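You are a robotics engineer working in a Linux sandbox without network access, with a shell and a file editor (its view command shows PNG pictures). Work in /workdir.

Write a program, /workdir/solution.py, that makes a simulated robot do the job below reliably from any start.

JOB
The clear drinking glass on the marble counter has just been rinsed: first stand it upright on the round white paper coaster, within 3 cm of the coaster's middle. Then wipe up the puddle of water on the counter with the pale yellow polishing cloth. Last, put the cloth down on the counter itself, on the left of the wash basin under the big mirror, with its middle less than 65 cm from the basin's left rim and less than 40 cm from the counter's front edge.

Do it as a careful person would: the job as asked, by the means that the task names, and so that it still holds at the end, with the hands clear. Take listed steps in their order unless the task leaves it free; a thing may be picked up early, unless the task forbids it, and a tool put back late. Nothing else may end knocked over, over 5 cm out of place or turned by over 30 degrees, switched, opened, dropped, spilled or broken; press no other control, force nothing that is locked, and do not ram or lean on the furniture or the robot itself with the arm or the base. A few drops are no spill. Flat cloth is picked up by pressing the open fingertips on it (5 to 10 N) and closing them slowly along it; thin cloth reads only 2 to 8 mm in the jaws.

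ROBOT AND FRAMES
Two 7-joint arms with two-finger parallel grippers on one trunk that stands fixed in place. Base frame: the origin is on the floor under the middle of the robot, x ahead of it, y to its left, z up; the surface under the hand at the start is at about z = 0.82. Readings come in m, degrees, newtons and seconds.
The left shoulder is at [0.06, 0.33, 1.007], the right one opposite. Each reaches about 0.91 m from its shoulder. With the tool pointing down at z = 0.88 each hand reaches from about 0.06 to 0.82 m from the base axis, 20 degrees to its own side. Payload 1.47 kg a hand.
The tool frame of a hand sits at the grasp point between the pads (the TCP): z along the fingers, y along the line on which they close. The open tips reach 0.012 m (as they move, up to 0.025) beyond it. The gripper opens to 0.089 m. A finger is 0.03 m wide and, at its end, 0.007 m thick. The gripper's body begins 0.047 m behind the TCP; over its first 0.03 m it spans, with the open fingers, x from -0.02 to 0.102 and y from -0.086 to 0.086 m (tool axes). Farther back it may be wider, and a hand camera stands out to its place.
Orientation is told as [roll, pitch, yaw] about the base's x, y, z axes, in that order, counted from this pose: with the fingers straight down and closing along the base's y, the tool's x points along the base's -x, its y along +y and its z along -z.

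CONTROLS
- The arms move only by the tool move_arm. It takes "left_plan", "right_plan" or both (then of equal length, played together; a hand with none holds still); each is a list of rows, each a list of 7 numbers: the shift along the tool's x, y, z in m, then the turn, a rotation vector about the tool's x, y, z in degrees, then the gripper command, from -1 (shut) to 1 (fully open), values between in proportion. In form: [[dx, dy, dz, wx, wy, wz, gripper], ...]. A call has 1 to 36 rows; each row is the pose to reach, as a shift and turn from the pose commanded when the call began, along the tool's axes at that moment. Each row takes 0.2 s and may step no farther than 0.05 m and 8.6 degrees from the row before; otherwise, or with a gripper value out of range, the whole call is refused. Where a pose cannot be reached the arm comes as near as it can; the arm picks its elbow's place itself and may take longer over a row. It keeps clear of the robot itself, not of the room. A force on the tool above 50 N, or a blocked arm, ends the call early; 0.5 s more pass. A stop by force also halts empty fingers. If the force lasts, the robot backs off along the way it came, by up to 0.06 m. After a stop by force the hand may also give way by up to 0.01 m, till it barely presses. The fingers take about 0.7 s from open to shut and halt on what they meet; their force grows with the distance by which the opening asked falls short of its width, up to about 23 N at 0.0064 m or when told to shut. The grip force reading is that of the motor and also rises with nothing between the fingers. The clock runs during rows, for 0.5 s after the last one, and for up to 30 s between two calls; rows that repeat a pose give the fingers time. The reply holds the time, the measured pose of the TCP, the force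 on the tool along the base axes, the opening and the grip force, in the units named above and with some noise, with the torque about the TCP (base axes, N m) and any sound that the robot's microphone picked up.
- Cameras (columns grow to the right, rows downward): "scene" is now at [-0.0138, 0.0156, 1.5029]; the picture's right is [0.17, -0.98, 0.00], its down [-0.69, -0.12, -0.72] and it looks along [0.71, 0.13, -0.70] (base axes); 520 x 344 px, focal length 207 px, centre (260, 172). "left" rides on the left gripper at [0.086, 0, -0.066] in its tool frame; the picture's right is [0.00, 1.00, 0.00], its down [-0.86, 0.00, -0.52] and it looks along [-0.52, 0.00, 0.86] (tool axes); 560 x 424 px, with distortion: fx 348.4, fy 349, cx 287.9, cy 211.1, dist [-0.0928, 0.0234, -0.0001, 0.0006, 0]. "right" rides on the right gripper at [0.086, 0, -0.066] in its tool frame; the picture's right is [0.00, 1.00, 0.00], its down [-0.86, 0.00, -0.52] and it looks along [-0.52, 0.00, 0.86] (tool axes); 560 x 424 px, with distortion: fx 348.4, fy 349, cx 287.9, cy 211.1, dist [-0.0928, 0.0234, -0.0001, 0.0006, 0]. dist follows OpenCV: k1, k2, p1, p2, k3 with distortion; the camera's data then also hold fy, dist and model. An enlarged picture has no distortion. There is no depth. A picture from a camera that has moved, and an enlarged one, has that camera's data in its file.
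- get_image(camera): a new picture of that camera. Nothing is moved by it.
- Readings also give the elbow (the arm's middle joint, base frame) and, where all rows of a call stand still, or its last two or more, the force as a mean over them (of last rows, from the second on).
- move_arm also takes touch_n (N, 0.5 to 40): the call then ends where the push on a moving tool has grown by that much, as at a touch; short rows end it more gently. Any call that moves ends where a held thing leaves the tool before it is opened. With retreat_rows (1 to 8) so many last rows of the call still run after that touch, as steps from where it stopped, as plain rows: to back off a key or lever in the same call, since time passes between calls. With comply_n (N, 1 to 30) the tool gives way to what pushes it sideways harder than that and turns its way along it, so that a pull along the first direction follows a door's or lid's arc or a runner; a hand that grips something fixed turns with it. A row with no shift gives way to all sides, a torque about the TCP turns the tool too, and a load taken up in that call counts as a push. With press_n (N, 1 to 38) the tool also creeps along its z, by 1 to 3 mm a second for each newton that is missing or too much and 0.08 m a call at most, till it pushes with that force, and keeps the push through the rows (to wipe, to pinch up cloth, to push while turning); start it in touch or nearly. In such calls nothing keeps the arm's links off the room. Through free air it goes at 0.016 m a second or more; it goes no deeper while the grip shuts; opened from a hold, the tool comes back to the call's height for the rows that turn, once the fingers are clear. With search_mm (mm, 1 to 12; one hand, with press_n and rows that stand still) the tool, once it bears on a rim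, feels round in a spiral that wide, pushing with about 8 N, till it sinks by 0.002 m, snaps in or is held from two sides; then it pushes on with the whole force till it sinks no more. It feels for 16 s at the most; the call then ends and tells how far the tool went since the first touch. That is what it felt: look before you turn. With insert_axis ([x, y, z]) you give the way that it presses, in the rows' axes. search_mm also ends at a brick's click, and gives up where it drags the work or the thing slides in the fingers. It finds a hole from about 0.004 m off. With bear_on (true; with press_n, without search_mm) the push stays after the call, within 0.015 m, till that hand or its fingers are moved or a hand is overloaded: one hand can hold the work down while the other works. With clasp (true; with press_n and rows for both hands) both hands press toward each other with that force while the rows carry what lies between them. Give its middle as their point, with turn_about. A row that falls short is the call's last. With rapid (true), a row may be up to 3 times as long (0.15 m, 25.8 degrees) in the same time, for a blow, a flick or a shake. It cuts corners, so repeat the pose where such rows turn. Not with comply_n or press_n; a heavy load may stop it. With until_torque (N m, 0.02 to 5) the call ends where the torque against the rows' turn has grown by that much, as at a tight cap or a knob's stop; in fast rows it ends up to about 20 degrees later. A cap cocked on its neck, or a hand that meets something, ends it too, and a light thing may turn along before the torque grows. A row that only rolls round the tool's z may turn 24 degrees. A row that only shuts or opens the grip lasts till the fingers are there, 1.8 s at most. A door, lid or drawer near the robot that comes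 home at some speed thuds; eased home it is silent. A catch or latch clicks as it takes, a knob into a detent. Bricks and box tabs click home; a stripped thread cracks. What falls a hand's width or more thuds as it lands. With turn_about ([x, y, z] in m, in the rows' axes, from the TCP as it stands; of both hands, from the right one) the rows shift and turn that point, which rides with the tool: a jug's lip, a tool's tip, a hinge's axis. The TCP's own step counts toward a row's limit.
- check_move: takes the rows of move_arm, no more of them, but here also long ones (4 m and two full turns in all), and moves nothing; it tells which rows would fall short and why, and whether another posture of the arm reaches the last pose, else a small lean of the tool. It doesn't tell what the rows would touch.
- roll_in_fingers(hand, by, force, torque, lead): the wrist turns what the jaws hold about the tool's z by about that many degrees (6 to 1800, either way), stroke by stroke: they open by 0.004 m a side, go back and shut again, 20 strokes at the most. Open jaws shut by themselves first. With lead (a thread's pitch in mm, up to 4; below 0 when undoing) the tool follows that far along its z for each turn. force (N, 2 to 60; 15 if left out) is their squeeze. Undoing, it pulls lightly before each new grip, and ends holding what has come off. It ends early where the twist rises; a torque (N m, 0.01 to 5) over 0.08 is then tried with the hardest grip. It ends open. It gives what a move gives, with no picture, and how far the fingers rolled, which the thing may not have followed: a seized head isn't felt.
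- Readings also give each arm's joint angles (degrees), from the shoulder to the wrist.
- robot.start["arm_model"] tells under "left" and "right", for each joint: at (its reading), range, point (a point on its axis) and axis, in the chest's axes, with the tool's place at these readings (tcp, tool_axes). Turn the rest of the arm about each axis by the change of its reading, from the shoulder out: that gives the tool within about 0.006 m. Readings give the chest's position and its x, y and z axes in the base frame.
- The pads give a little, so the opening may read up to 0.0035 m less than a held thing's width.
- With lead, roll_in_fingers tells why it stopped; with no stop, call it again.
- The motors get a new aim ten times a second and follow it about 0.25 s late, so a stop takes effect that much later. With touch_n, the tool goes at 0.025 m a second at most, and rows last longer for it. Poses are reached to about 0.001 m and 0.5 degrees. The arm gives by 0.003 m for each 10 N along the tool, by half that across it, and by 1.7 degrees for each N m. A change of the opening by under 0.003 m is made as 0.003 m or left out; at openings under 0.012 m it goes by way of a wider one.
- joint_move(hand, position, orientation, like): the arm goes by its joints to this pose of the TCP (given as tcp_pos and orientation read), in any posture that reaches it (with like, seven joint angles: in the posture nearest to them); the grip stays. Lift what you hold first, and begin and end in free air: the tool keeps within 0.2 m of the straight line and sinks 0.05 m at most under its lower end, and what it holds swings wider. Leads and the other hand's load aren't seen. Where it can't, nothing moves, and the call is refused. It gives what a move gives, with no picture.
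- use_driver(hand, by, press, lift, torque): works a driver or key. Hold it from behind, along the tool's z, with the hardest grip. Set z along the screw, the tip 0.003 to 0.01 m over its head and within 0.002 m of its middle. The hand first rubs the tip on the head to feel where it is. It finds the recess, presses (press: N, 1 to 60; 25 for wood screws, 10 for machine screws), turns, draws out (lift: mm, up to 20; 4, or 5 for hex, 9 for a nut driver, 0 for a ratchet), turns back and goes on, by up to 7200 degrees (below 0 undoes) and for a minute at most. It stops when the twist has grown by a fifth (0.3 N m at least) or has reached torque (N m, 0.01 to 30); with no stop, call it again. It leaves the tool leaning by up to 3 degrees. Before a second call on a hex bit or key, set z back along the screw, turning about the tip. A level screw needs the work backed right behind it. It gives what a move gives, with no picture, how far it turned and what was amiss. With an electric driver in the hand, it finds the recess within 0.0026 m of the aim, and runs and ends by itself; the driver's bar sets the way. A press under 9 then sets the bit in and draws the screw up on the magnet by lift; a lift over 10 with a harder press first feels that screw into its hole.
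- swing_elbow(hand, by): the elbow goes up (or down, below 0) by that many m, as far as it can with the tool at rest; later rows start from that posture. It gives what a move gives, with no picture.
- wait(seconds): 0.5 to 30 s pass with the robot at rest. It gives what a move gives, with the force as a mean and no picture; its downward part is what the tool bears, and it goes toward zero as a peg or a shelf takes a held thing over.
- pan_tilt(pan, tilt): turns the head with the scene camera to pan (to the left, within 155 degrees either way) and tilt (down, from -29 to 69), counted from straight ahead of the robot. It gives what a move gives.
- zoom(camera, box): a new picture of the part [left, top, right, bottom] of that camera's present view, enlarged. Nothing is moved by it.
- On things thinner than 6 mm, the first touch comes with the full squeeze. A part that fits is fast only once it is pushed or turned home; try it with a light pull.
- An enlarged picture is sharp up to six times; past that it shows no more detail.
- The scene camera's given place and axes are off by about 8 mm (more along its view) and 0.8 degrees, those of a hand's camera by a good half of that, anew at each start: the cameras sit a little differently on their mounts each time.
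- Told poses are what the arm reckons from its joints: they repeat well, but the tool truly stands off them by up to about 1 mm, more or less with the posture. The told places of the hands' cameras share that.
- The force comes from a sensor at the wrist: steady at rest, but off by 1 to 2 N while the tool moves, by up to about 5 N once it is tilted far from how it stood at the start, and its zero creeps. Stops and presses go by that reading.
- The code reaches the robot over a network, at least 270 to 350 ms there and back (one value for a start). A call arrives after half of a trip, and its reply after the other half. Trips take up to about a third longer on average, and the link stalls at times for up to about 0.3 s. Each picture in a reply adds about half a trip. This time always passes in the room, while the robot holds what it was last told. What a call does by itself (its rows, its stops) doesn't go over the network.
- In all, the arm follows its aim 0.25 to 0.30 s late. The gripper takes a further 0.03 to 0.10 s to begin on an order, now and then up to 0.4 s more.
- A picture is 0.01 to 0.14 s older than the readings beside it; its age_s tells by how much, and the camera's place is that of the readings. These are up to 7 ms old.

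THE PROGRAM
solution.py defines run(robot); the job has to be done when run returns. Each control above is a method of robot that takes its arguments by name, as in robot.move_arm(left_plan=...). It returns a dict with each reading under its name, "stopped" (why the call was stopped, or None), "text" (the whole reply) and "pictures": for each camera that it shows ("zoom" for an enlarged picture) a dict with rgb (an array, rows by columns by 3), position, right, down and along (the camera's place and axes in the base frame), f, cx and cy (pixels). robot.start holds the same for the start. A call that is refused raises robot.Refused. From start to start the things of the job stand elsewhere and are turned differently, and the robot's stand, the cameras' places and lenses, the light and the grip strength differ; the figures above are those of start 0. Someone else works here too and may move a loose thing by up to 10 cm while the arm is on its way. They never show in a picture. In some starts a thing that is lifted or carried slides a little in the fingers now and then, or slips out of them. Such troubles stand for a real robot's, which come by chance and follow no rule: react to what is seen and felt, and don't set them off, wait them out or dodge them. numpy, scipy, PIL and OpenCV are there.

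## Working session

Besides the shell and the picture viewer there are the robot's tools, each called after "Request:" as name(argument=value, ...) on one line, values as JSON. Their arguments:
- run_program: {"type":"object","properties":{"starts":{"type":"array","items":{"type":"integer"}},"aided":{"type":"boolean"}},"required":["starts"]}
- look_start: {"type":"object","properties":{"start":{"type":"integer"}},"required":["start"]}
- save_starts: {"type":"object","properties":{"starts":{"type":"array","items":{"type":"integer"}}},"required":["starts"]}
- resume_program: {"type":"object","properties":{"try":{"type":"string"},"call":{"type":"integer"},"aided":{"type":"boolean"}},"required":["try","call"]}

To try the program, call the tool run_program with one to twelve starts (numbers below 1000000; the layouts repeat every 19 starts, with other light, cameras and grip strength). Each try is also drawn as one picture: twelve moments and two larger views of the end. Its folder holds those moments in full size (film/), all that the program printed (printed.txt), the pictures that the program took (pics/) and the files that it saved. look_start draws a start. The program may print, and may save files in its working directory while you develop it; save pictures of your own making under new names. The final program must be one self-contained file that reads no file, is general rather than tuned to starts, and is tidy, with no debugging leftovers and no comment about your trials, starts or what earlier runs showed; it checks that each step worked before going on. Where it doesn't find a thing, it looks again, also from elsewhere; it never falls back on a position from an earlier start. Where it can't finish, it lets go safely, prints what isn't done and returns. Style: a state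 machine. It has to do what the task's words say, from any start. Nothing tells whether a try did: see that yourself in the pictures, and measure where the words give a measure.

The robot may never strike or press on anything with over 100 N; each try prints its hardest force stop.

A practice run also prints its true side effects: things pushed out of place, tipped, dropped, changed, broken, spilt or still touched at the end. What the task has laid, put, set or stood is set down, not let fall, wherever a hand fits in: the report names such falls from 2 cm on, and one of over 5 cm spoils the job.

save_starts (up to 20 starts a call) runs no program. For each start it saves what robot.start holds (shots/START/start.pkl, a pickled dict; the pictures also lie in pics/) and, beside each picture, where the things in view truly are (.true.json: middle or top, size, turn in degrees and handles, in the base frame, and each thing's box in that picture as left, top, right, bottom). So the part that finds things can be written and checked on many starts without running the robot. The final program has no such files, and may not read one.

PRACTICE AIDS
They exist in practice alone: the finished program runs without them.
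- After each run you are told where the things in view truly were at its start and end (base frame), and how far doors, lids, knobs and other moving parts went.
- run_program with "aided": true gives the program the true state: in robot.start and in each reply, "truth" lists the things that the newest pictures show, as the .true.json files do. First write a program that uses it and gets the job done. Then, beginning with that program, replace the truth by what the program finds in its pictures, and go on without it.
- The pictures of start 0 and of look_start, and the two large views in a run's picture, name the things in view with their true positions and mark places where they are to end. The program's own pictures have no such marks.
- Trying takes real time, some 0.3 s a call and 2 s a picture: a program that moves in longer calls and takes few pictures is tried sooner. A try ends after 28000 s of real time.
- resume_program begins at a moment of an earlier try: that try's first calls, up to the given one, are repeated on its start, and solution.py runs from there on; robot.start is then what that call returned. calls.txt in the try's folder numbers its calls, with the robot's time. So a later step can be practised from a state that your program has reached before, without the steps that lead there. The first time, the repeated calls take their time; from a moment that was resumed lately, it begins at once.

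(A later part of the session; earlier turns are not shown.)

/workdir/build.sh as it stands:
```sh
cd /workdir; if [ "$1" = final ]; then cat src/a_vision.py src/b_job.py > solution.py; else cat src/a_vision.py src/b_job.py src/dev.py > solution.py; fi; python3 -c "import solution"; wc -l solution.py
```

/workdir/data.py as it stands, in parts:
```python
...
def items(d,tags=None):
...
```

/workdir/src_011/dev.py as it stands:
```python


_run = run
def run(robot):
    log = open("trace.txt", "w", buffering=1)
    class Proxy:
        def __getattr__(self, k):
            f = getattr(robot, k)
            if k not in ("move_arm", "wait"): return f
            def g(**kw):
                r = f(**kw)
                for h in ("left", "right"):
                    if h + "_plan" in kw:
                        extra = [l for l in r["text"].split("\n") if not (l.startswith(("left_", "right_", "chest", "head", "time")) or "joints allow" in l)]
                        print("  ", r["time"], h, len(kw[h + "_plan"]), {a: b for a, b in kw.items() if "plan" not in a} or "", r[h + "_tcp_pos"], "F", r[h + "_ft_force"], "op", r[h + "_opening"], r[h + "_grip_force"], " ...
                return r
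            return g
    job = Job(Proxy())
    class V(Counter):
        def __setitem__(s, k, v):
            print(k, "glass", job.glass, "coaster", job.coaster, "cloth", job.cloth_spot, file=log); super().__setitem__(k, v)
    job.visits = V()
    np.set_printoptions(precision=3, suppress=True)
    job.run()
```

```bash
cd /workdir && ls tmp/faults; sh build.sh final && diff tmp/final_016.py solution.py; awk 'length>100' solution.py; python3 -m pyflakes solution.py 2>&1 | head
```

```text
1013 solution.py
502a503,504
> CLEAR_OF_COASTER = 0.098                    # between the middles of glass and coaster
> UNMOVED = 0.015                             # two sightings of a standing glass agree this well
645c647
<         """The glass within a radius of the spot, if one place stands out clearly."""
---
>         """The glass near the spot: a clear match, or a faint one where it was last known."""
648,649c650,657
<         (middle, best), (_, second), _ = glass_candidates(pictures, plan, allowed, coaster)
<         return middle if best > max(0.1, 1.35 * second) else None
---
>         candidates = glass_candidates(pictures, plan, allowed, coaster)
>         (middle, best), (_, second), _ = candidates
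>         if best > max(0.1, 1.35 * second):
>             return middle
>         for middle, score in candidates:
>             if score > 0.08 and self.glass is not None and apart(middle, self.glass) < UNMOVED:
>                 return middle
>         return None
677c685
<                 return self.check_glass if in_place else self.grasp_glass
---
>                 return self.check_glass if in_place else self.reach_for_glass
680,681c688,689
<     def grasp_glass(self):
<         """Hover, make sure that the glass is still there, pinch its wall and lift it."""
---
>     def reach_for_glass(self):
>         """Hover with the fingers astride the glass's wall, and make sure that it is still there."""
688,691c696,697
<         self.empty_force = arm.upward_force
<         bare_coaster = self.coaster if apart(self.glass, self.coaster) > 0.06 else None
<         found = self.glass_in([arm.picture()], self.glass, 0.14, bare_coaster)
<         if found is None or apart(found, self.glass) > 0.015:
---
>         found = self.glass_in([arm.picture()], self.glass, 0.14, self.coaster)
>         if found is None or apart(found, self.glass) > UNMOVED:
695c701,707
<         position, angles = arm.wall_pinch(found, self.tilt)
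---
>         self.glass = found
>         return self.lift_glass
> 
>     def lift_glass(self):
>         arm = self.arm
>         self.empty_force = arm.upward_force
>         position, angles = arm.wall_pinch(self.glass, self.tilt)
705,707c717
<         self.glass = found
<         self.feel_glass()
<         return self.carry_glass
---
>         return self.carry_glass if self.glass_hangs() else self.renew_grip
709,711c719,727
<     def feel_glass(self):
<         if not self.arm.holds_something or self.empty_force - self.arm.upward_force < 1.5:
<             raise Interrupted("the glass does not hang in the fingers")
---
>     def glass_hangs(self):
>         if not self.arm.holds_something:
>             raise Interrupted("the glass has left the fingers")
>         return self.empty_force - self.arm.upward_force > 1.8
> 
>     def renew_grip(self):
>         print("The weight of the glass is not felt; gripping it afresh.")
>         self.release()
>         return self.lift_glass
714c730,734
<         """Carry the glass low, a short way at a time, and follow the coaster if it has moved."""
---
>         """Carry the glass low, feeling for its weight, and follow the coaster if it has moved.
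> 
>         A glass that has slid down in the fingers would push the coaster along, so the last
>         steps are short, and they sink a little, so that such a glass bears on the counter.
>         """
716,717c736,740
<         legs = int(np.ceil(apart(self.glass, self.coaster) / 0.12 + 1e-6))
<         for spot in np.linspace(self.glass, self.coaster, legs + 1)[1:]:
---
>         back = direction(bearing(self.coaster, self.glass))
>         gap = apart(self.glass, self.coaster)
>         while gap > 0:
>             gap = max(gap - np.clip(gap - CLEAR_OF_COASTER, 0.025, 0.12), 0.0)
>             spot = self.coaster + gap * back
720c743,744
<             arm.move(*arm.wall_pinch(spot, self.tilt, GLASS_LIFT), speed=0.1)
---
>             raised = np.interp(gap, (0, CLEAR_OF_COASTER), (GLASS_LIFT - 0.006, GLASS_LIFT))
>             arm.move(*arm.wall_pinch(spot, self.tilt, raised), speed=0.1)
722c746,747
<             self.feel_glass()
---
>             if not self.glass_hangs():
>                 return self.renew_grip
744c769
<             return self.grasp_glass
---
>             return self.reach_for_glass
952,953c977,978
<     def let_go(self):
<         """Set down the glass if it is still held, open the fingers, and withdraw upward."""
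---
>     def release(self):
>         """Set down the glass if it is still held, and open the fingers."""
957,958c982
<             if self.empty_force - arm.upward_force > 1.0:
<                 arm.move(at(arm.position, standing - 0.012), speed=0.05, touch_n=3)
---
>             arm.move(at(arm.position, standing - 0.012), speed=0.05, touch_n=3)
963c987,990
<         arm.rise(CLEAR_Z)
---
> 
>     def let_go(self):
>         self.release()
>         self.arm.rise(CLEAR_Z)
python3.13: No module named pyflakes
```

Request:
run_program(starts=[201,302,403,504,605,706,807,908,1009,1110,1211,1312])

```text
start 201: the program ran to its end; ended at 166 s after 78 calls; force stops 0; side effects: none; picture: runs/026_start201/film.png
truly, at the start (base frame, m): drinking glass middle [0.636, 0.018, 0.864], turned -87.0 degrees; right coaster top [0.509, 0.301, 0.82], turned -23.0 degrees; polishing cloth middle [0.871, -0.158, 0.919], its own corners [[0.962, -0.051, 0.921], [0.964, -0.266, 0.921], [0.959, -0.271, 0.918], [0.999, -0.029, 0.918]], 54% lying open; wash counter top [0.56, -0.02, 0.82], turned -90.0 degrees; paper coaster middle [0.509, 0.301, 0.82], turned -44.0 degrees
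truly, at the end (base frame, m): drinking glass middle [0.51, 0.295, 0.864], turned -62.0 degrees; right coaster top [0.509, 0.301, 0.82], turned -23.0 degrees; polishing cloth middle [0.514, -0.172, 0.838], its own corners [[0.588, -0.152, 0.822], [0.551, -0.249, 0.829], [0.546, -0.245, 0.822], [0.609, -0.153, 0.823]], 22% lying open; wash counter top [0.56, -0.02, 0.82], turned -90.0 degrees
truly, parts that move: bamboo box drawer slides from 0 (shut) to 150 (open) mm: 0 at the start, 0 to 0 on the way, 0 at the end; top supply drawer slides from 0 (shut) to 360 (open) mm: 0 at the start, 0 to 0 on the way, 0 at the end; middle supply drawer slides from 0 (shut) to 360 (open) mm: 0 at the start, 0 to 0 on the way, 0 at the end
After wiping, 2% of the puddle's outline shows.
The cloth lies 0.20 m from the rim and 0.18 m from the edge.
All done.

start 302: the program ran to its end; ended at 177 s after 78 calls; force stops 0; side effects: none; picture: runs/026_start302/film.png
truly, at the start (base frame, m): drinking glass middle [0.547, -0.148, 0.864], turned 54.0 degrees; right coaster top [0.63, 0.323, 0.82], turned -2.0 degrees; polishing cloth middle [0.821, -0.058, 0.919], its own corners [[0.912, 0.049, 0.921], [0.914, -0.166, 0.921], [0.909, -0.171, 0.918], [0.949, 0.071, 0.918]], 54% lying open; wash counter top [0.51, 0.08, 0.82], turned -90.0 degrees; paper coaster middle [0.63, 0.323, 0.82], turned -23.0 degrees; top supply drawer middle [0.514, 0.14, 0.643], slid to 0.0 (shut 0.0, open 0.36)
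truly, at the end (base frame, m): drinking glass middle [0.639, 0.328, 0.864], turned 106.0 degrees; right coaster top [0.63, 0.323, 0.82], turned -2.0 degrees; polishing cloth middle [0.48, -0.138, 0.837], its own corners [[0.545, -0.074, 0.828], [0.543, -0.158, 0.822], [0.534, -0.143, 0.829], [0.55, -0.037, 0.822]], 25% lying open; wash counter top [0.51, 0.08, 0.82], turned -90.0 degrees
truly, parts that move: top supply drawer slides from 0 (shut) to 360 (open) mm: 0 at the start, 0 to 0 on the way, 0 at the end; mirror light button slides from 0 (shut) to 4 (open) mm: -0 at the start, -0 to -0 on the way, -0 at the end; bamboo box drawer slides from 0 (shut) to 150 (open) mm: 0 at the start, 0 to 0 on the way, 0 at the end; middle supply drawer slides from 0 (shut) to 360 (open) mm: 0 at the start, 0 to 0 on the way, 0 at the end
After wiping, 2% of the puddle's outline shows.
The cloth lies 0.14 m from the rim and 0.19 m from the edge.
All done.

start 403: the program ran to its end; ended at 186 s after 81 calls; force stops 0; side effects: none; picture: runs/026_start403/film.png
truly, at the start (base frame, m): drinking glass middle [0.516, -0.131, 0.864], turned 16.0 degrees; right coaster top [0.459, 0.213, 0.82], turned 99.0 degrees; polishing cloth middle [0.771, -0.158, 0.919], its own corners [[0.862, -0.051, 0.921], [0.864, -0.266, 0.921], [0.859, -0.271, 0.918], [0.899, -0.029, 0.918]], 54% lying open; wash counter top [0.46, -0.02, 0.82], turned -90.0 degrees; paper coaster middle [0.459, 0.213, 0.82], turned 78.0 degrees; bamboo box drawer middle [0.752, -0.146, 0.853], slid to 0.0 (shut 0.0, open 0.15)
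truly, at the end (base frame, m): drinking glass middle [0.458, 0.217, 0.864], turned 52.0 degrees; right coaster top [0.459, 0.213, 0.82], turned 99.0 degrees; polishing cloth middle [0.433, -0.182, 0.835], its own corners [[0.511, -0.131, 0.826], [0.493, -0.214, 0.822], [0.496, -0.204, 0.822], [0.508, -0.091, 0.822]], 29% lying open; wash counter top [0.46, -0.02, 0.82], turned -90.0 degrees; hair dryer middle [0.686, 0.695, 0.857], turned -90.0 degrees
truly, parts that move: bamboo box drawer slides from 0 (shut) to 150 (open) mm: 0 at the start, 0 to 0 on the way, 0 at the end; top supply drawer slides from 0 (shut) to 360 (open) mm: 0 at the start, 0 to 0 on the way, 0 at the end; mirror light button slides from 0 (shut) to 4 (open) mm: -0 at the start, -0 to -0 on the way, -0 at the end; middle supply drawer slides from 0 (shut) to 360 (open) mm: 0 at the start, 0 to 0 on the way, 0 at the end
After wiping, 0% of the puddle's outline shows.
The cloth lies 0.18 m from the rim and 0.19 m from the edge.
All done.

start 504: the program ran to its end; ended at 161 s after 77 calls; force stops 0; side effects: none; picture: runs/026_start504/film.png
truly, at the start (base frame, m): drinking glass middle [0.696, -0.071, 0.864], turned 56.0 degrees; right coaster top [0.668, 0.082, 0.82], turned 149.0 degrees; polishing cloth middle [0.871, -0.158, 0.919], its own corners [[0.962, -0.051, 0.921], [0.964, -0.265, 0.921], [0.959, -0.27, 0.918], [0.999, -0.028, 0.918]], 54% lying open; wash counter top [0.56, -0.02, 0.82], turned -90.0 degrees; paper coaster middle [0.668, 0.082, 0.82], turned 128.0 degrees
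truly, at the end (base frame, m): drinking glass middle [0.672, 0.09, 0.864], turned 76.0 degrees; right coaster top [0.668, 0.082, 0.82], turned 149.0 degrees; polishing cloth middle [0.521, -0.177, 0.836], its own corners [[0.58, -0.082, 0.822], [0.599, -0.205, 0.822], [0.593, -0.191, 0.823], [0.641, -0.146, 0.823]], 28% lying open; wash counter top [0.56, -0.02, 0.82], turned -90.0 degrees
truly, parts that move: bamboo box drawer slides from 0 (shut) to 150 (open) mm: 0 at the start, 0 to 0 on the way, 0 at the end; top supply drawer slides from 0 (shut) to 360 (open) mm: 0 at the start, 0 to 0 on the way, 0 at the end; mirror light button slides from 0 (shut) to 4 (open) mm: -0 at the start, -0 to -0 on the way, -0 at the end; middle supply drawer slides from 0 (shut) to 360 (open) mm: 0 at the start, 0 to 0 on the way, 0 at the end
After wiping, 1% of the puddle's outline shows.
The cloth lies 0.20 m from the rim and 0.18 m from the edge.
All done.

start 605: the program ran to its end; ended at 173 s after 78 calls; force stops 0; side effects: none; picture: runs/026_start605/film.png
truly, at the start (base frame, m): drinking glass middle [0.484, -0.196, 0.864], turned -73.0 degrees; right coaster top [0.71, 0.301, 0.82], turned -66.0 degrees; polishing cloth middle [0.821, -0.158, 0.919], its own corners [[0.912, -0.051, 0.921], [0.914, -0.266, 0.921], [0.909, -0.271, 0.918], [0.949, -0.029, 0.918]], 54% lying open; wash counter top [0.51, -0.02, 0.82], turned -90.0 degrees
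truly, at the end (base frame, m): drinking glass middle [0.713, 0.3, 0.864], turned -14.0 degrees; right coaster top [0.71, 0.301, 0.82], turned -66.0 degrees; polishing cloth middle [0.466, -0.216, 0.834], its own corners [[0.533, -0.168, 0.831], [0.53, -0.236, 0.824], [0.523, -0.218, 0.827], [0.564, -0.182, 0.822]], 26% lying open; wash counter top [0.51, -0.02, 0.82], turned -90.0 degrees
truly, parts that move: mirror light button slides from 0 (shut) to 4 (open) mm: -0 at the start, -0 to -0 on the way, -0 at the end; bamboo box drawer slides from 0 (shut) to 150 (open) mm: 0 at the start, 0 to 0 on the way, 0 at the end; top supply drawer slides from 0 (shut) to 360 (open) mm: 0 at the start, 0 to 0 on the way, 0 at the end; middle supply drawer slides from 0 (shut) to 360 (open) mm: 0 at the start, 0 to 0 on the way, 0 at the end
After wiping, 1% of the puddle's outline shows.
The cloth lies 0.15 m from the rim and 0.17 m from the edge.
All done.

start 706: the program ran to its end; ended at 244 s after 92 calls; force stops 0; side effects: none; picture: runs/026_start706/film.png
truly, at the start (base frame, m): drinking glass middle [0.544, -0.218, 0.864], turned -150.0 degrees; right coaster top [0.404, 0.305, 0.82], turned -103.0 degrees; polishing cloth middle [0.821, -0.058, 0.919], its own corners [[0.912, 0.049, 0.921], [0.914, -0.166, 0.921], [0.909, -0.171, 0.918], [0.949, 0.071, 0.918]], 54% lying open; wash counter top [0.51, 0.08, 0.82], turned -90.0 degrees; paper coaster middle [0.404, 0.305, 0.82], turned -124.0 degrees
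truly, at the end (base frame, m): drinking glass middle [0.401, 0.306, 0.864], turned -92.0 degrees; right coaster top [0.404, 0.305, 0.82], turned -103.0 degrees; polishing cloth middle [0.458, -0.146, 0.835], its own corners [[0.535, -0.091, 0.826], [0.522, -0.135, 0.822], [0.514, -0.115, 0.822], [0.568, -0.071, 0.822]], 22% lying open; wash counter top [0.51, 0.08, 0.82], turned -90.0 degrees
truly, parts that move: top supply drawer slides from 0 (shut) to 360 (open) mm: 0 at the start, 0 to 0 on the way, 0 at the end; bamboo box drawer slides from 0 (shut) to 150 (open) mm: 0 at the start, 0 to 0 on the way, 0 at the end; wash basin stopper turns from 0 (shut) to 90 (open) degrees: 90 at the start, 90 to 90 on the way, 90 at the end; mirror light button slides from 0 (shut) to 4 (open) mm: -0 at the start, -0 to -0 on the way, -0 at the end; middle supply drawer slides from 0 (shut) to 360 (open) mm: 0 at the start, 0 to 0 on the way, 0 at the end
After wiping, 8% of the puddle's outline shows.
After wiping, 1% of the puddle's outline shows.
The cloth lies 0.13 m from the rim and 0.18 m from the edge.
All done.

start 807: the program ran to its end; ended at 170 s after 77 calls; force stops 0; side effects: none; picture: runs/026_start807/film.png
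truly, at the start (base frame, m): drinking glass middle [0.656, -0.221, 0.864], turned -85.0 degrees; right coaster top [0.454, 0.167, 0.82], turned -7.0 degrees; polishing cloth middle [0.871, -0.108, 0.919], its own corners [[0.962, -0.001, 0.921], [0.964, -0.216, 0.921], [0.959, -0.221, 0.918], [0.999, 0.021, 0.918]], 54% lying open; wash counter top [0.56, 0.03, 0.82], turned -90.0 degrees; paper coaster middle [0.454, 0.167, 0.82], turned -28.0 degrees
truly, at the end (base frame, m): drinking glass middle [0.456, 0.169, 0.864], turned -42.0 degrees; right coaster top [0.454, 0.167, 0.82], turned -7.0 degrees; polishing cloth middle [0.523, -0.148, 0.838], its own corners [[0.608, -0.058, 0.83], [0.582, -0.197, 0.822], [0.566, -0.177, 0.826], [0.605, -0.149, 0.822]], 27% lying open; wash counter top [0.56, 0.03, 0.82], turned -90.0 degrees
truly, parts that move: top supply drawer slides from 0 (shut) to 360 (open) mm: 0 at the start, 0 to 0 on the way, 0 at the end; bamboo box drawer slides from 0 (shut) to 150 (open) mm: 0 at the start, 0 to 0 on the way, 0 at the end; wash basin stopper turns from 0 (shut) to 90 (open) degrees: 90 at the start, 90 to 90 on the way, 90 at the end; mirror light button slides from 0 (shut) to 4 (open) mm: -0 at the start, -0 to -0 on the way, -0 at the end; middle supply drawer slides from 0 (shut) to 360 (open) mm: 0 at the start, 0 to 0 on the way, 0 at the end
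After wiping, 3% of the puddle's outline shows.
The cloth lies 0.17 m from the rim and 0.19 m from the edge.
All done.

start 908: the program ran to its end; ended at 169 s after 77 calls; force stops 0; side effects: none; picture: runs/026_start908/film.png
truly, at the start (base frame, m): drinking glass middle [0.682, -0.114, 0.864], turned 97.0 degrees; right coaster top [0.704, 0.296, 0.82], turned 146.0 degrees; polishing cloth middle [0.871, -0.108, 0.919], its own corners [[0.962, -0.001, 0.921], [0.964, -0.215, 0.921], [0.959, -0.22, 0.918], [0.999, 0.022, 0.918]], 54% lying open; wash counter top [0.56, 0.03, 0.82], turned -90.0 degrees; paper coaster middle [0.704, 0.296, 0.82], turned 125.0 degrees
truly, at the end (base frame, m): drinking glass middle [0.707, 0.299, 0.864], turned 137.0 degrees; right coaster top [0.704, 0.296, 0.82], turned 146.0 degrees; polishing cloth middle [0.528, -0.105, 0.836], its own corners [[0.611, -0.095, 0.825], [0.579, -0.178, 0.824], [0.574, -0.17, 0.822], [0.582, -0.061, 0.822]], 21% lying open; wash counter top [0.56, 0.03, 0.82], turned -90.0 degrees
truly, parts that move: top supply drawer slides from 0 (shut) to 360 (open) mm: 0 at the start, 0 to 0 on the way, 0 at the end; mirror light button slides from 0 (shut) to 4 (open) mm: -0 at the start, -0 to -0 on the way, -0 at the end; bamboo box drawer slides from 0 (shut) to 150 (open) mm: 0 at the start, 0 to 0 on the way, 0 at the end; middle supply drawer slides from 0 (shut) to 360 (open) mm: 0 at the start, 0 to 0 on the way, 0 at the end
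After wiping, 2% of the puddle's outline shows.
The cloth lies 0.21 m from the rim and 0.19 m from the edge.
All done.

start 1009: the program ran to its end; ended at 172 s after 78 calls; force stops 0; side effects: none; picture: runs/026_start1009/film.png
truly, at the start (base frame, m): drinking glass middle [0.632, -0.153, 0.864], turned -15.0 degrees; right coaster top [0.646, 0.399, 0.82], turned -177.0 degrees; polishing cloth middle [0.871, -0.058, 0.919], its own corners [[0.962, 0.049, 0.921], [0.964, -0.166, 0.921], [0.959, -0.171, 0.918], [0.999, 0.071, 0.918]], 54% lying open; wash counter top [0.56, 0.08, 0.82], turned -90.0 degrees; paper coaster middle [0.646, 0.399, 0.82], turned 162.0 degrees
truly, at the end (base frame, m): drinking glass middle [0.65, 0.404, 0.864], turned 36.0 degrees; right coaster top [0.646, 0.399, 0.82], turned -177.0 degrees; polishing cloth middle [0.522, -0.124, 0.835], its own corners [[0.61, -0.071, 0.826], [0.574, -0.125, 0.822], [0.581, -0.092, 0.822], [0.641, -0.062, 0.822]], 23% lying open; wash counter top [0.56, 0.08, 0.82], turned -90.0 degrees
truly, parts that move: top supply drawer slides from 0 (shut) to 360 (open) mm: 0 at the start, 0 to 0 on the way, 0 at the end; bamboo box drawer slides from 0 (shut) to 150 (open) mm: 0 at the start, 0 to 0 on the way, 0 at the end; mirror light button slides from 0 (shut) to 4 (open) mm: -0 at the start, -0 to -0 on the way, -0 at the end; middle supply drawer slides from 0 (shut) to 360 (open) mm: 0 at the start, 0 to 0 on the way, 0 at the end
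After wiping, 2% of the puddle's outline shows.
The cloth lies 0.15 m from the rim and 0.19 m from the edge.
All done.

start 1110: the program ran to its end; ended at 171 s after 80 calls; force stops 0; side effects: none; picture: runs/026_start1110/film.png
truly, at the start (base frame, m): drinking glass middle [0.591, -0.1, 0.864], turned 10.0 degrees; right coaster top [0.57, 0.147, 0.82], turned -47.0 degrees; polishing cloth middle [0.771, -0.108, 0.919], its own corners [[0.862, -0.001, 0.921], [0.864, -0.216, 0.921], [0.859, -0.221, 0.918], [0.899, 0.021, 0.918]], 54% lying open; wash counter top [0.46, 0.03, 0.82], turned -90.0 degrees; paper coaster middle [0.57, 0.147, 0.82], turned -67.0 degrees
truly, at the end (base frame, m): drinking glass middle [0.572, 0.147, 0.864], turned 36.0 degrees; right coaster top [0.57, 0.147, 0.82], turned -47.0 degrees; polishing cloth middle [0.435, -0.136, 0.837], its own corners [[0.507, -0.098, 0.822], [0.493, -0.192, 0.822], [0.488, -0.176, 0.823], [0.541, -0.125, 0.823]], 24% lying open; wash counter top [0.46, 0.03, 0.82], turned -90.0 degrees; hair dryer middle [0.686, 0.745, 0.857], turned -90.0 degrees
truly, parts that move: bamboo box drawer slides from 0 (shut) to 150 (open) mm: 0 at the start, 0 to 0 on the way, 0 at the end; top supply drawer slides from 0 (shut) to 360 (open) mm: 0 at the start, 0 to 0 on the way, 0 at the end; mirror light button slides from 0 (shut) to 4 (open) mm: -0 at the start, -0 to -0 on the way, -0 at the end; middle supply drawer slides from 0 (shut) to 360 (open) mm: 0 at the start, 0 to 0 on the way, 0 at the end
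After wiping, 2% of the puddle's outline shows.
The cloth lies 0.18 m from the rim and 0.19 m from the edge.
All done.

start 1211: the program ran to its end; ended at 177 s after 77 calls; force stops 0; side effects: none; picture: runs/026_start1211/film.png
truly, at the start (base frame, m): drinking glass middle [0.482, -0.221, 0.864], turned -105.0 degrees; right coaster top [0.47, 0.176, 0.82], turned -144.0 degrees; polishing cloth middle [0.871, -0.108, 0.919], its own corners [[0.962, -0.001, 0.921], [0.964, -0.216, 0.921], [0.959, -0.221, 0.918], [0.999, 0.021, 0.918]], 54% lying open; wash counter top [0.56, 0.03, 0.82], turned -90.0 degrees; paper coaster middle [0.47, 0.176, 0.82], turned -165.0 degrees
truly, at the end (base frame, m): drinking glass middle [0.473, 0.175, 0.864], turned -63.0 degrees; right coaster top [0.47, 0.176, 0.82], turned -144.0 degrees; polishing cloth middle [0.525, -0.142, 0.833], its own corners [[0.612, -0.104, 0.827], [0.597, -0.181, 0.822], [0.584, -0.166, 0.826], [0.589, -0.067, 0.822]], 31% lying open; wash counter top [0.56, 0.03, 0.82], turned -90.0 degrees
truly, parts that move: top supply drawer slides from 0 (shut) to 360 (open) mm: 0 at the start, 0 to 0 on the way, 0 at the end; bamboo box drawer slides from 0 (shut) to 150 (open) mm: 0 at the start, 0 to 0 on the way, 0 at the end; mirror light button slides from 0 (shut) to 4 (open) mm: -0 at the start, -0 to -0 on the way, -0 at the end; middle supply drawer slides from 0 (shut) to 360 (open) mm: 0 at the start, 0 to 0 on the way, 0 at the end
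After wiping, 3% of the puddle's outline shows.
The cloth lies 0.18 m from the rim and 0.18 m from the edge.
All done.

start 1312: the program ran to its end; ended at 179 s after 86 calls; force stops 0; side effects: none; picture: runs/026_start1312/film.png
truly, at the start (base frame, m): drinking glass middle [0.409, -0.205, 0.864], turned 83.0 degrees; right coaster top [0.643, 0.266, 0.82], turned -43.0 degrees; polishing cloth middle [0.771, -0.108, 0.919], its own corners [[0.862, -0.001, 0.921], [0.864, -0.216, 0.921], [0.859, -0.221, 0.918], [0.899, 0.021, 0.918]], 54% lying open; wash counter top [0.46, 0.03, 0.82], turned -90.0 degrees; paper coaster middle [0.643, 0.266, 0.82], turned -64.0 degrees; top supply drawer middle [0.464, 0.09, 0.643], slid to 0.0 (shut 0.0, open 0.36)
truly, at the end (base frame, m): drinking glass middle [0.641, 0.256, 0.864], turned 133.0 degrees; right coaster top [0.643, 0.266, 0.82], turned -43.0 degrees; polishing cloth middle [0.435, -0.141, 0.837], its own corners [[0.505, -0.096, 0.825], [0.495, -0.171, 0.822], [0.48, -0.157, 0.822], [0.528, -0.076, 0.822]], 31% lying open; wash counter top [0.46, 0.03, 0.82], turned -90.0 degrees; hair dryer middle [0.686, 0.745, 0.857], turned -90.0 degrees
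truly, parts that move: top supply drawer slides from 0 (shut) to 360 (open) mm: 0 at the start, 0 to 0 on the way, 0 at the end; mirror light button slides from 0 (shut) to 4 (open) mm: -0 at the start, -0 to -0 on the way, -0 at the end; bamboo box drawer slides from 0 (shut) to 150 (open) mm: 0 at the start, 0 to 0 on the way, 0 at the end; middle supply drawer slides from 0 (shut) to 360 (open) mm: 0 at the start, 0 to 0 on the way, 0 at the end
The glass is not under the hand; looking again.
After wiping, 0% of the puddle's outline shows.
The cloth lies 0.18 m from the rim and 0.19 m from the edge.
All done.
```

```bash
cd /workdir && cat src/a_vision.py src/b_job.py | cmp - solution.py && cmp solution.py runs/026_start201/solution.py && echo same && grep -nE "open\(|DEV|fault|truth|imwrite|pickle" solution.py; python3 dry.py runs/026_*; python3 - <<'E'
import numpy as np
# start: glass end, coaster, cloth end, counter top (true values from the run's report)
R={201:((.51,.295),(.509,.301),(.514,-.172),(.56,-.02)),302:((.639,.328),(.63,.323),(.48,-.138),(.51,.08)),
403:((.458,.217),(.459,.213),(.433,-.182),(.46,-.02)),504:((.672,.09),(.668,.082),(.521,-.177),(.56,-.02)),
605:((.713,.3),(.71,.301),(.466,-.216),(.51,-.02)),706:((.401,.306),(.404,.305),(.458,-.146),(.51,.08)),
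807:((.456,.169),(.454,.167),(.523,-.148),(.56,.03)),908:((.707,.299),(.704,.296),(.528,-.105),(.56,.03)),
1009:((.65,.404),(.646,.399),(.522,-.124),(.56,.08)),1110:((.572,.147),(.57,.147),(.435,-.136),(.46,.03)),
1211:((.473,.175),(.47,.176),(.525,-.142),(.56,.03)),1312:((.641,.256),(.643,.266),(.435,-.141),(.46,.03))}
for k,(g,c,l,t) in R.items():
    print(k,'glass off %.1f cm'%(100*np.hypot(g[0]-c[0],g[1]-c[1])),'cloth rim %.0f edge %.0f cm'%(100*(l[1]-t[1]+.345),100*(l[0]-t[0]+.205)))
E
grep zoom runs/026_start706/calls.txt | tail -12; ls runs/026_start706/pics | grep png | tail -14 | tr '\n' ' '
```

```text
same
201 glass off 0.6 cm cloth rim 19 edge 16 cm
302 glass off 1.0 cm cloth rim 13 edge 17 cm
403 glass off 0.4 cm cloth rim 18 edge 18 cm
504 glass off 0.9 cm cloth rim 19 edge 17 cm
605 glass off 0.3 cm cloth rim 15 edge 16 cm
706 glass off 0.3 cm cloth rim 12 edge 15 cm
807 glass off 0.3 cm cloth rim 17 edge 17 cm
908 glass off 0.4 cm cloth rim 21 edge 17 cm
1009 glass off 0.6 cm cloth rim 14 edge 17 cm
1110 glass off 0.2 cm cloth rim 18 edge 18 cm
1211 glass off 0.3 cm cloth rim 17 edge 17 cm
1312 glass off 1.0 cm cloth rim 17 edge 18 cm
39 67.7 s zoom
40 68.2 s zoom
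41 68.7 s zoom
42 69.1 s zoom
67 166.7 s zoom
79 225.6 s zoom
87 241.6 s zoom
88 242.0 s zoom
89 242.6 s zoom
90 243.0 s zoom
91 243.5 s zoom
92 243.9 s zoom
050_zoom.png 051_zoom.png 054_right.png 056_right.png 059_right.png 089_zoom.png 106_zoom.png 114_scene.png 115_zoom.png 116_zoom.png 117_zoom.png 118_zoom.png 119_zoom.png 120_zoom.png 
```

View /workdir/tmp/dry.png

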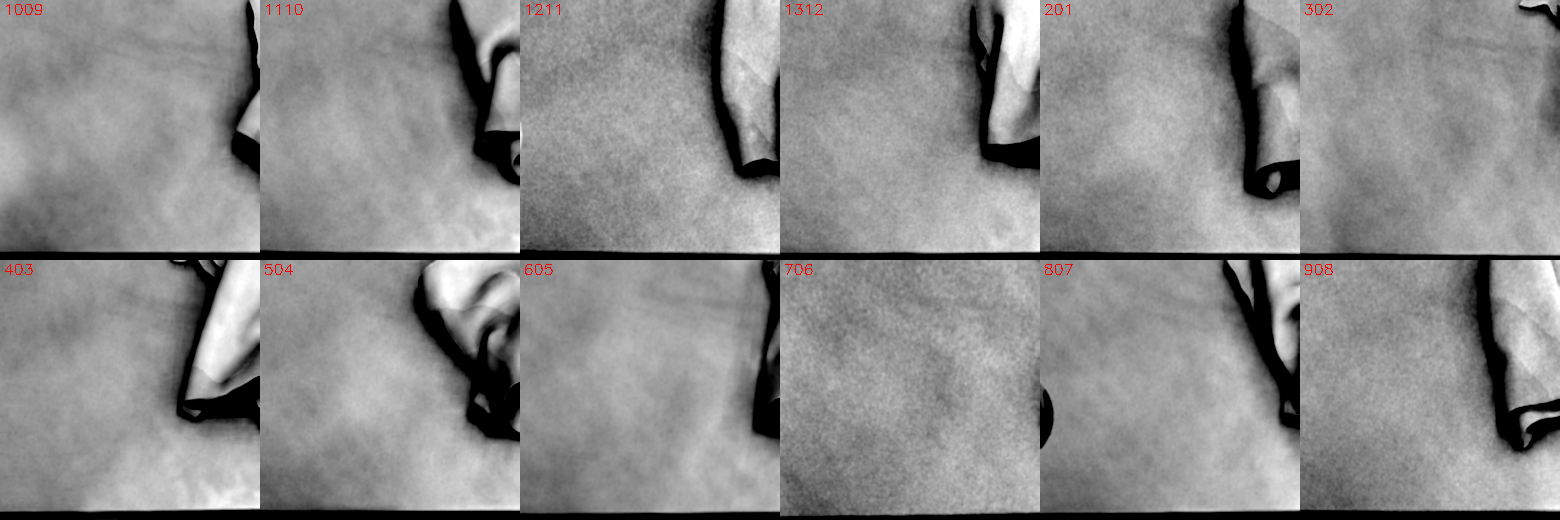

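View /workdir/runs/026_start706/film.png

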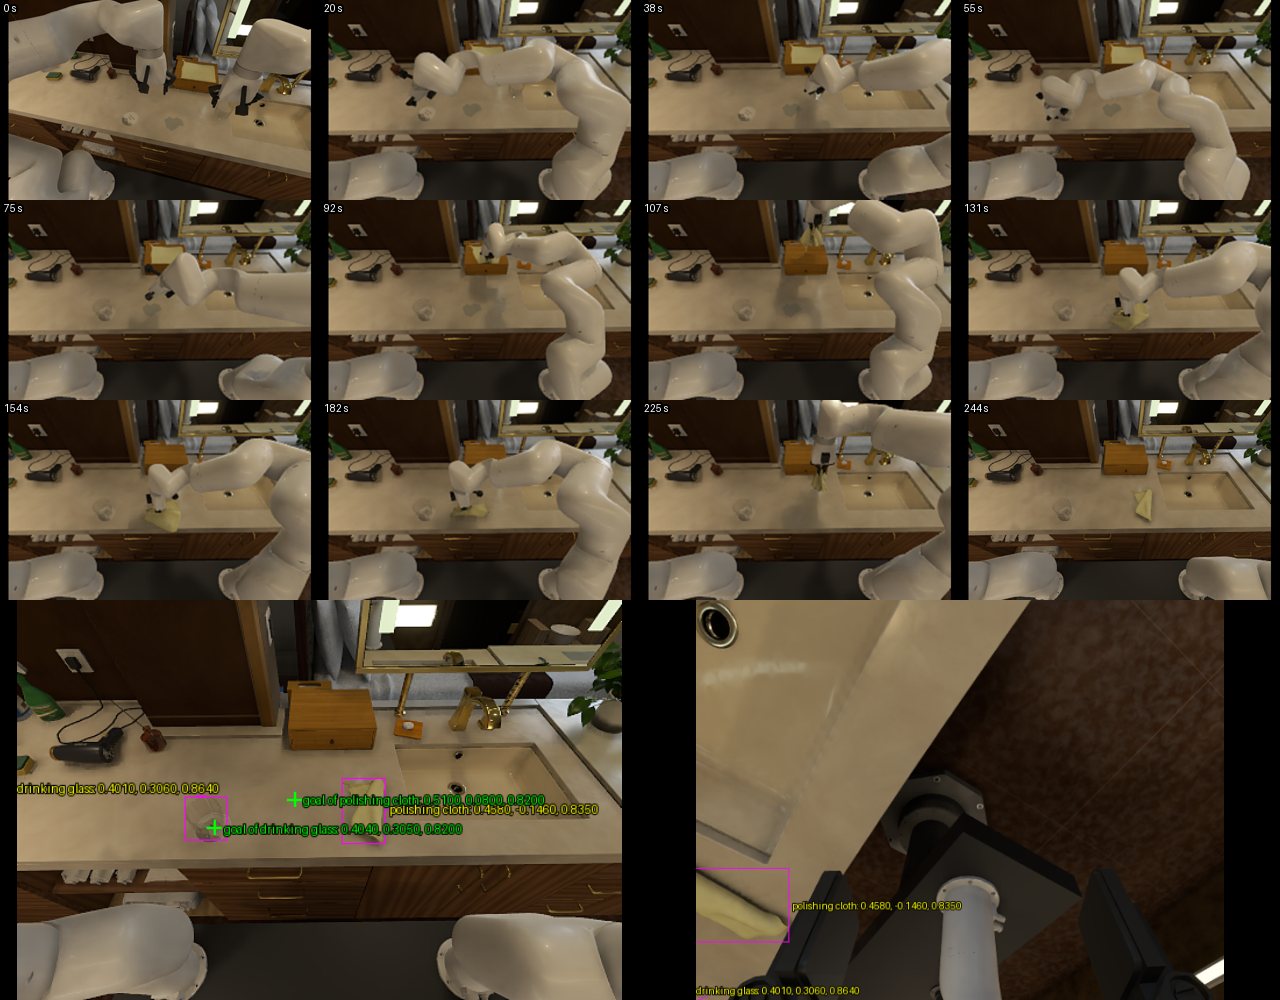

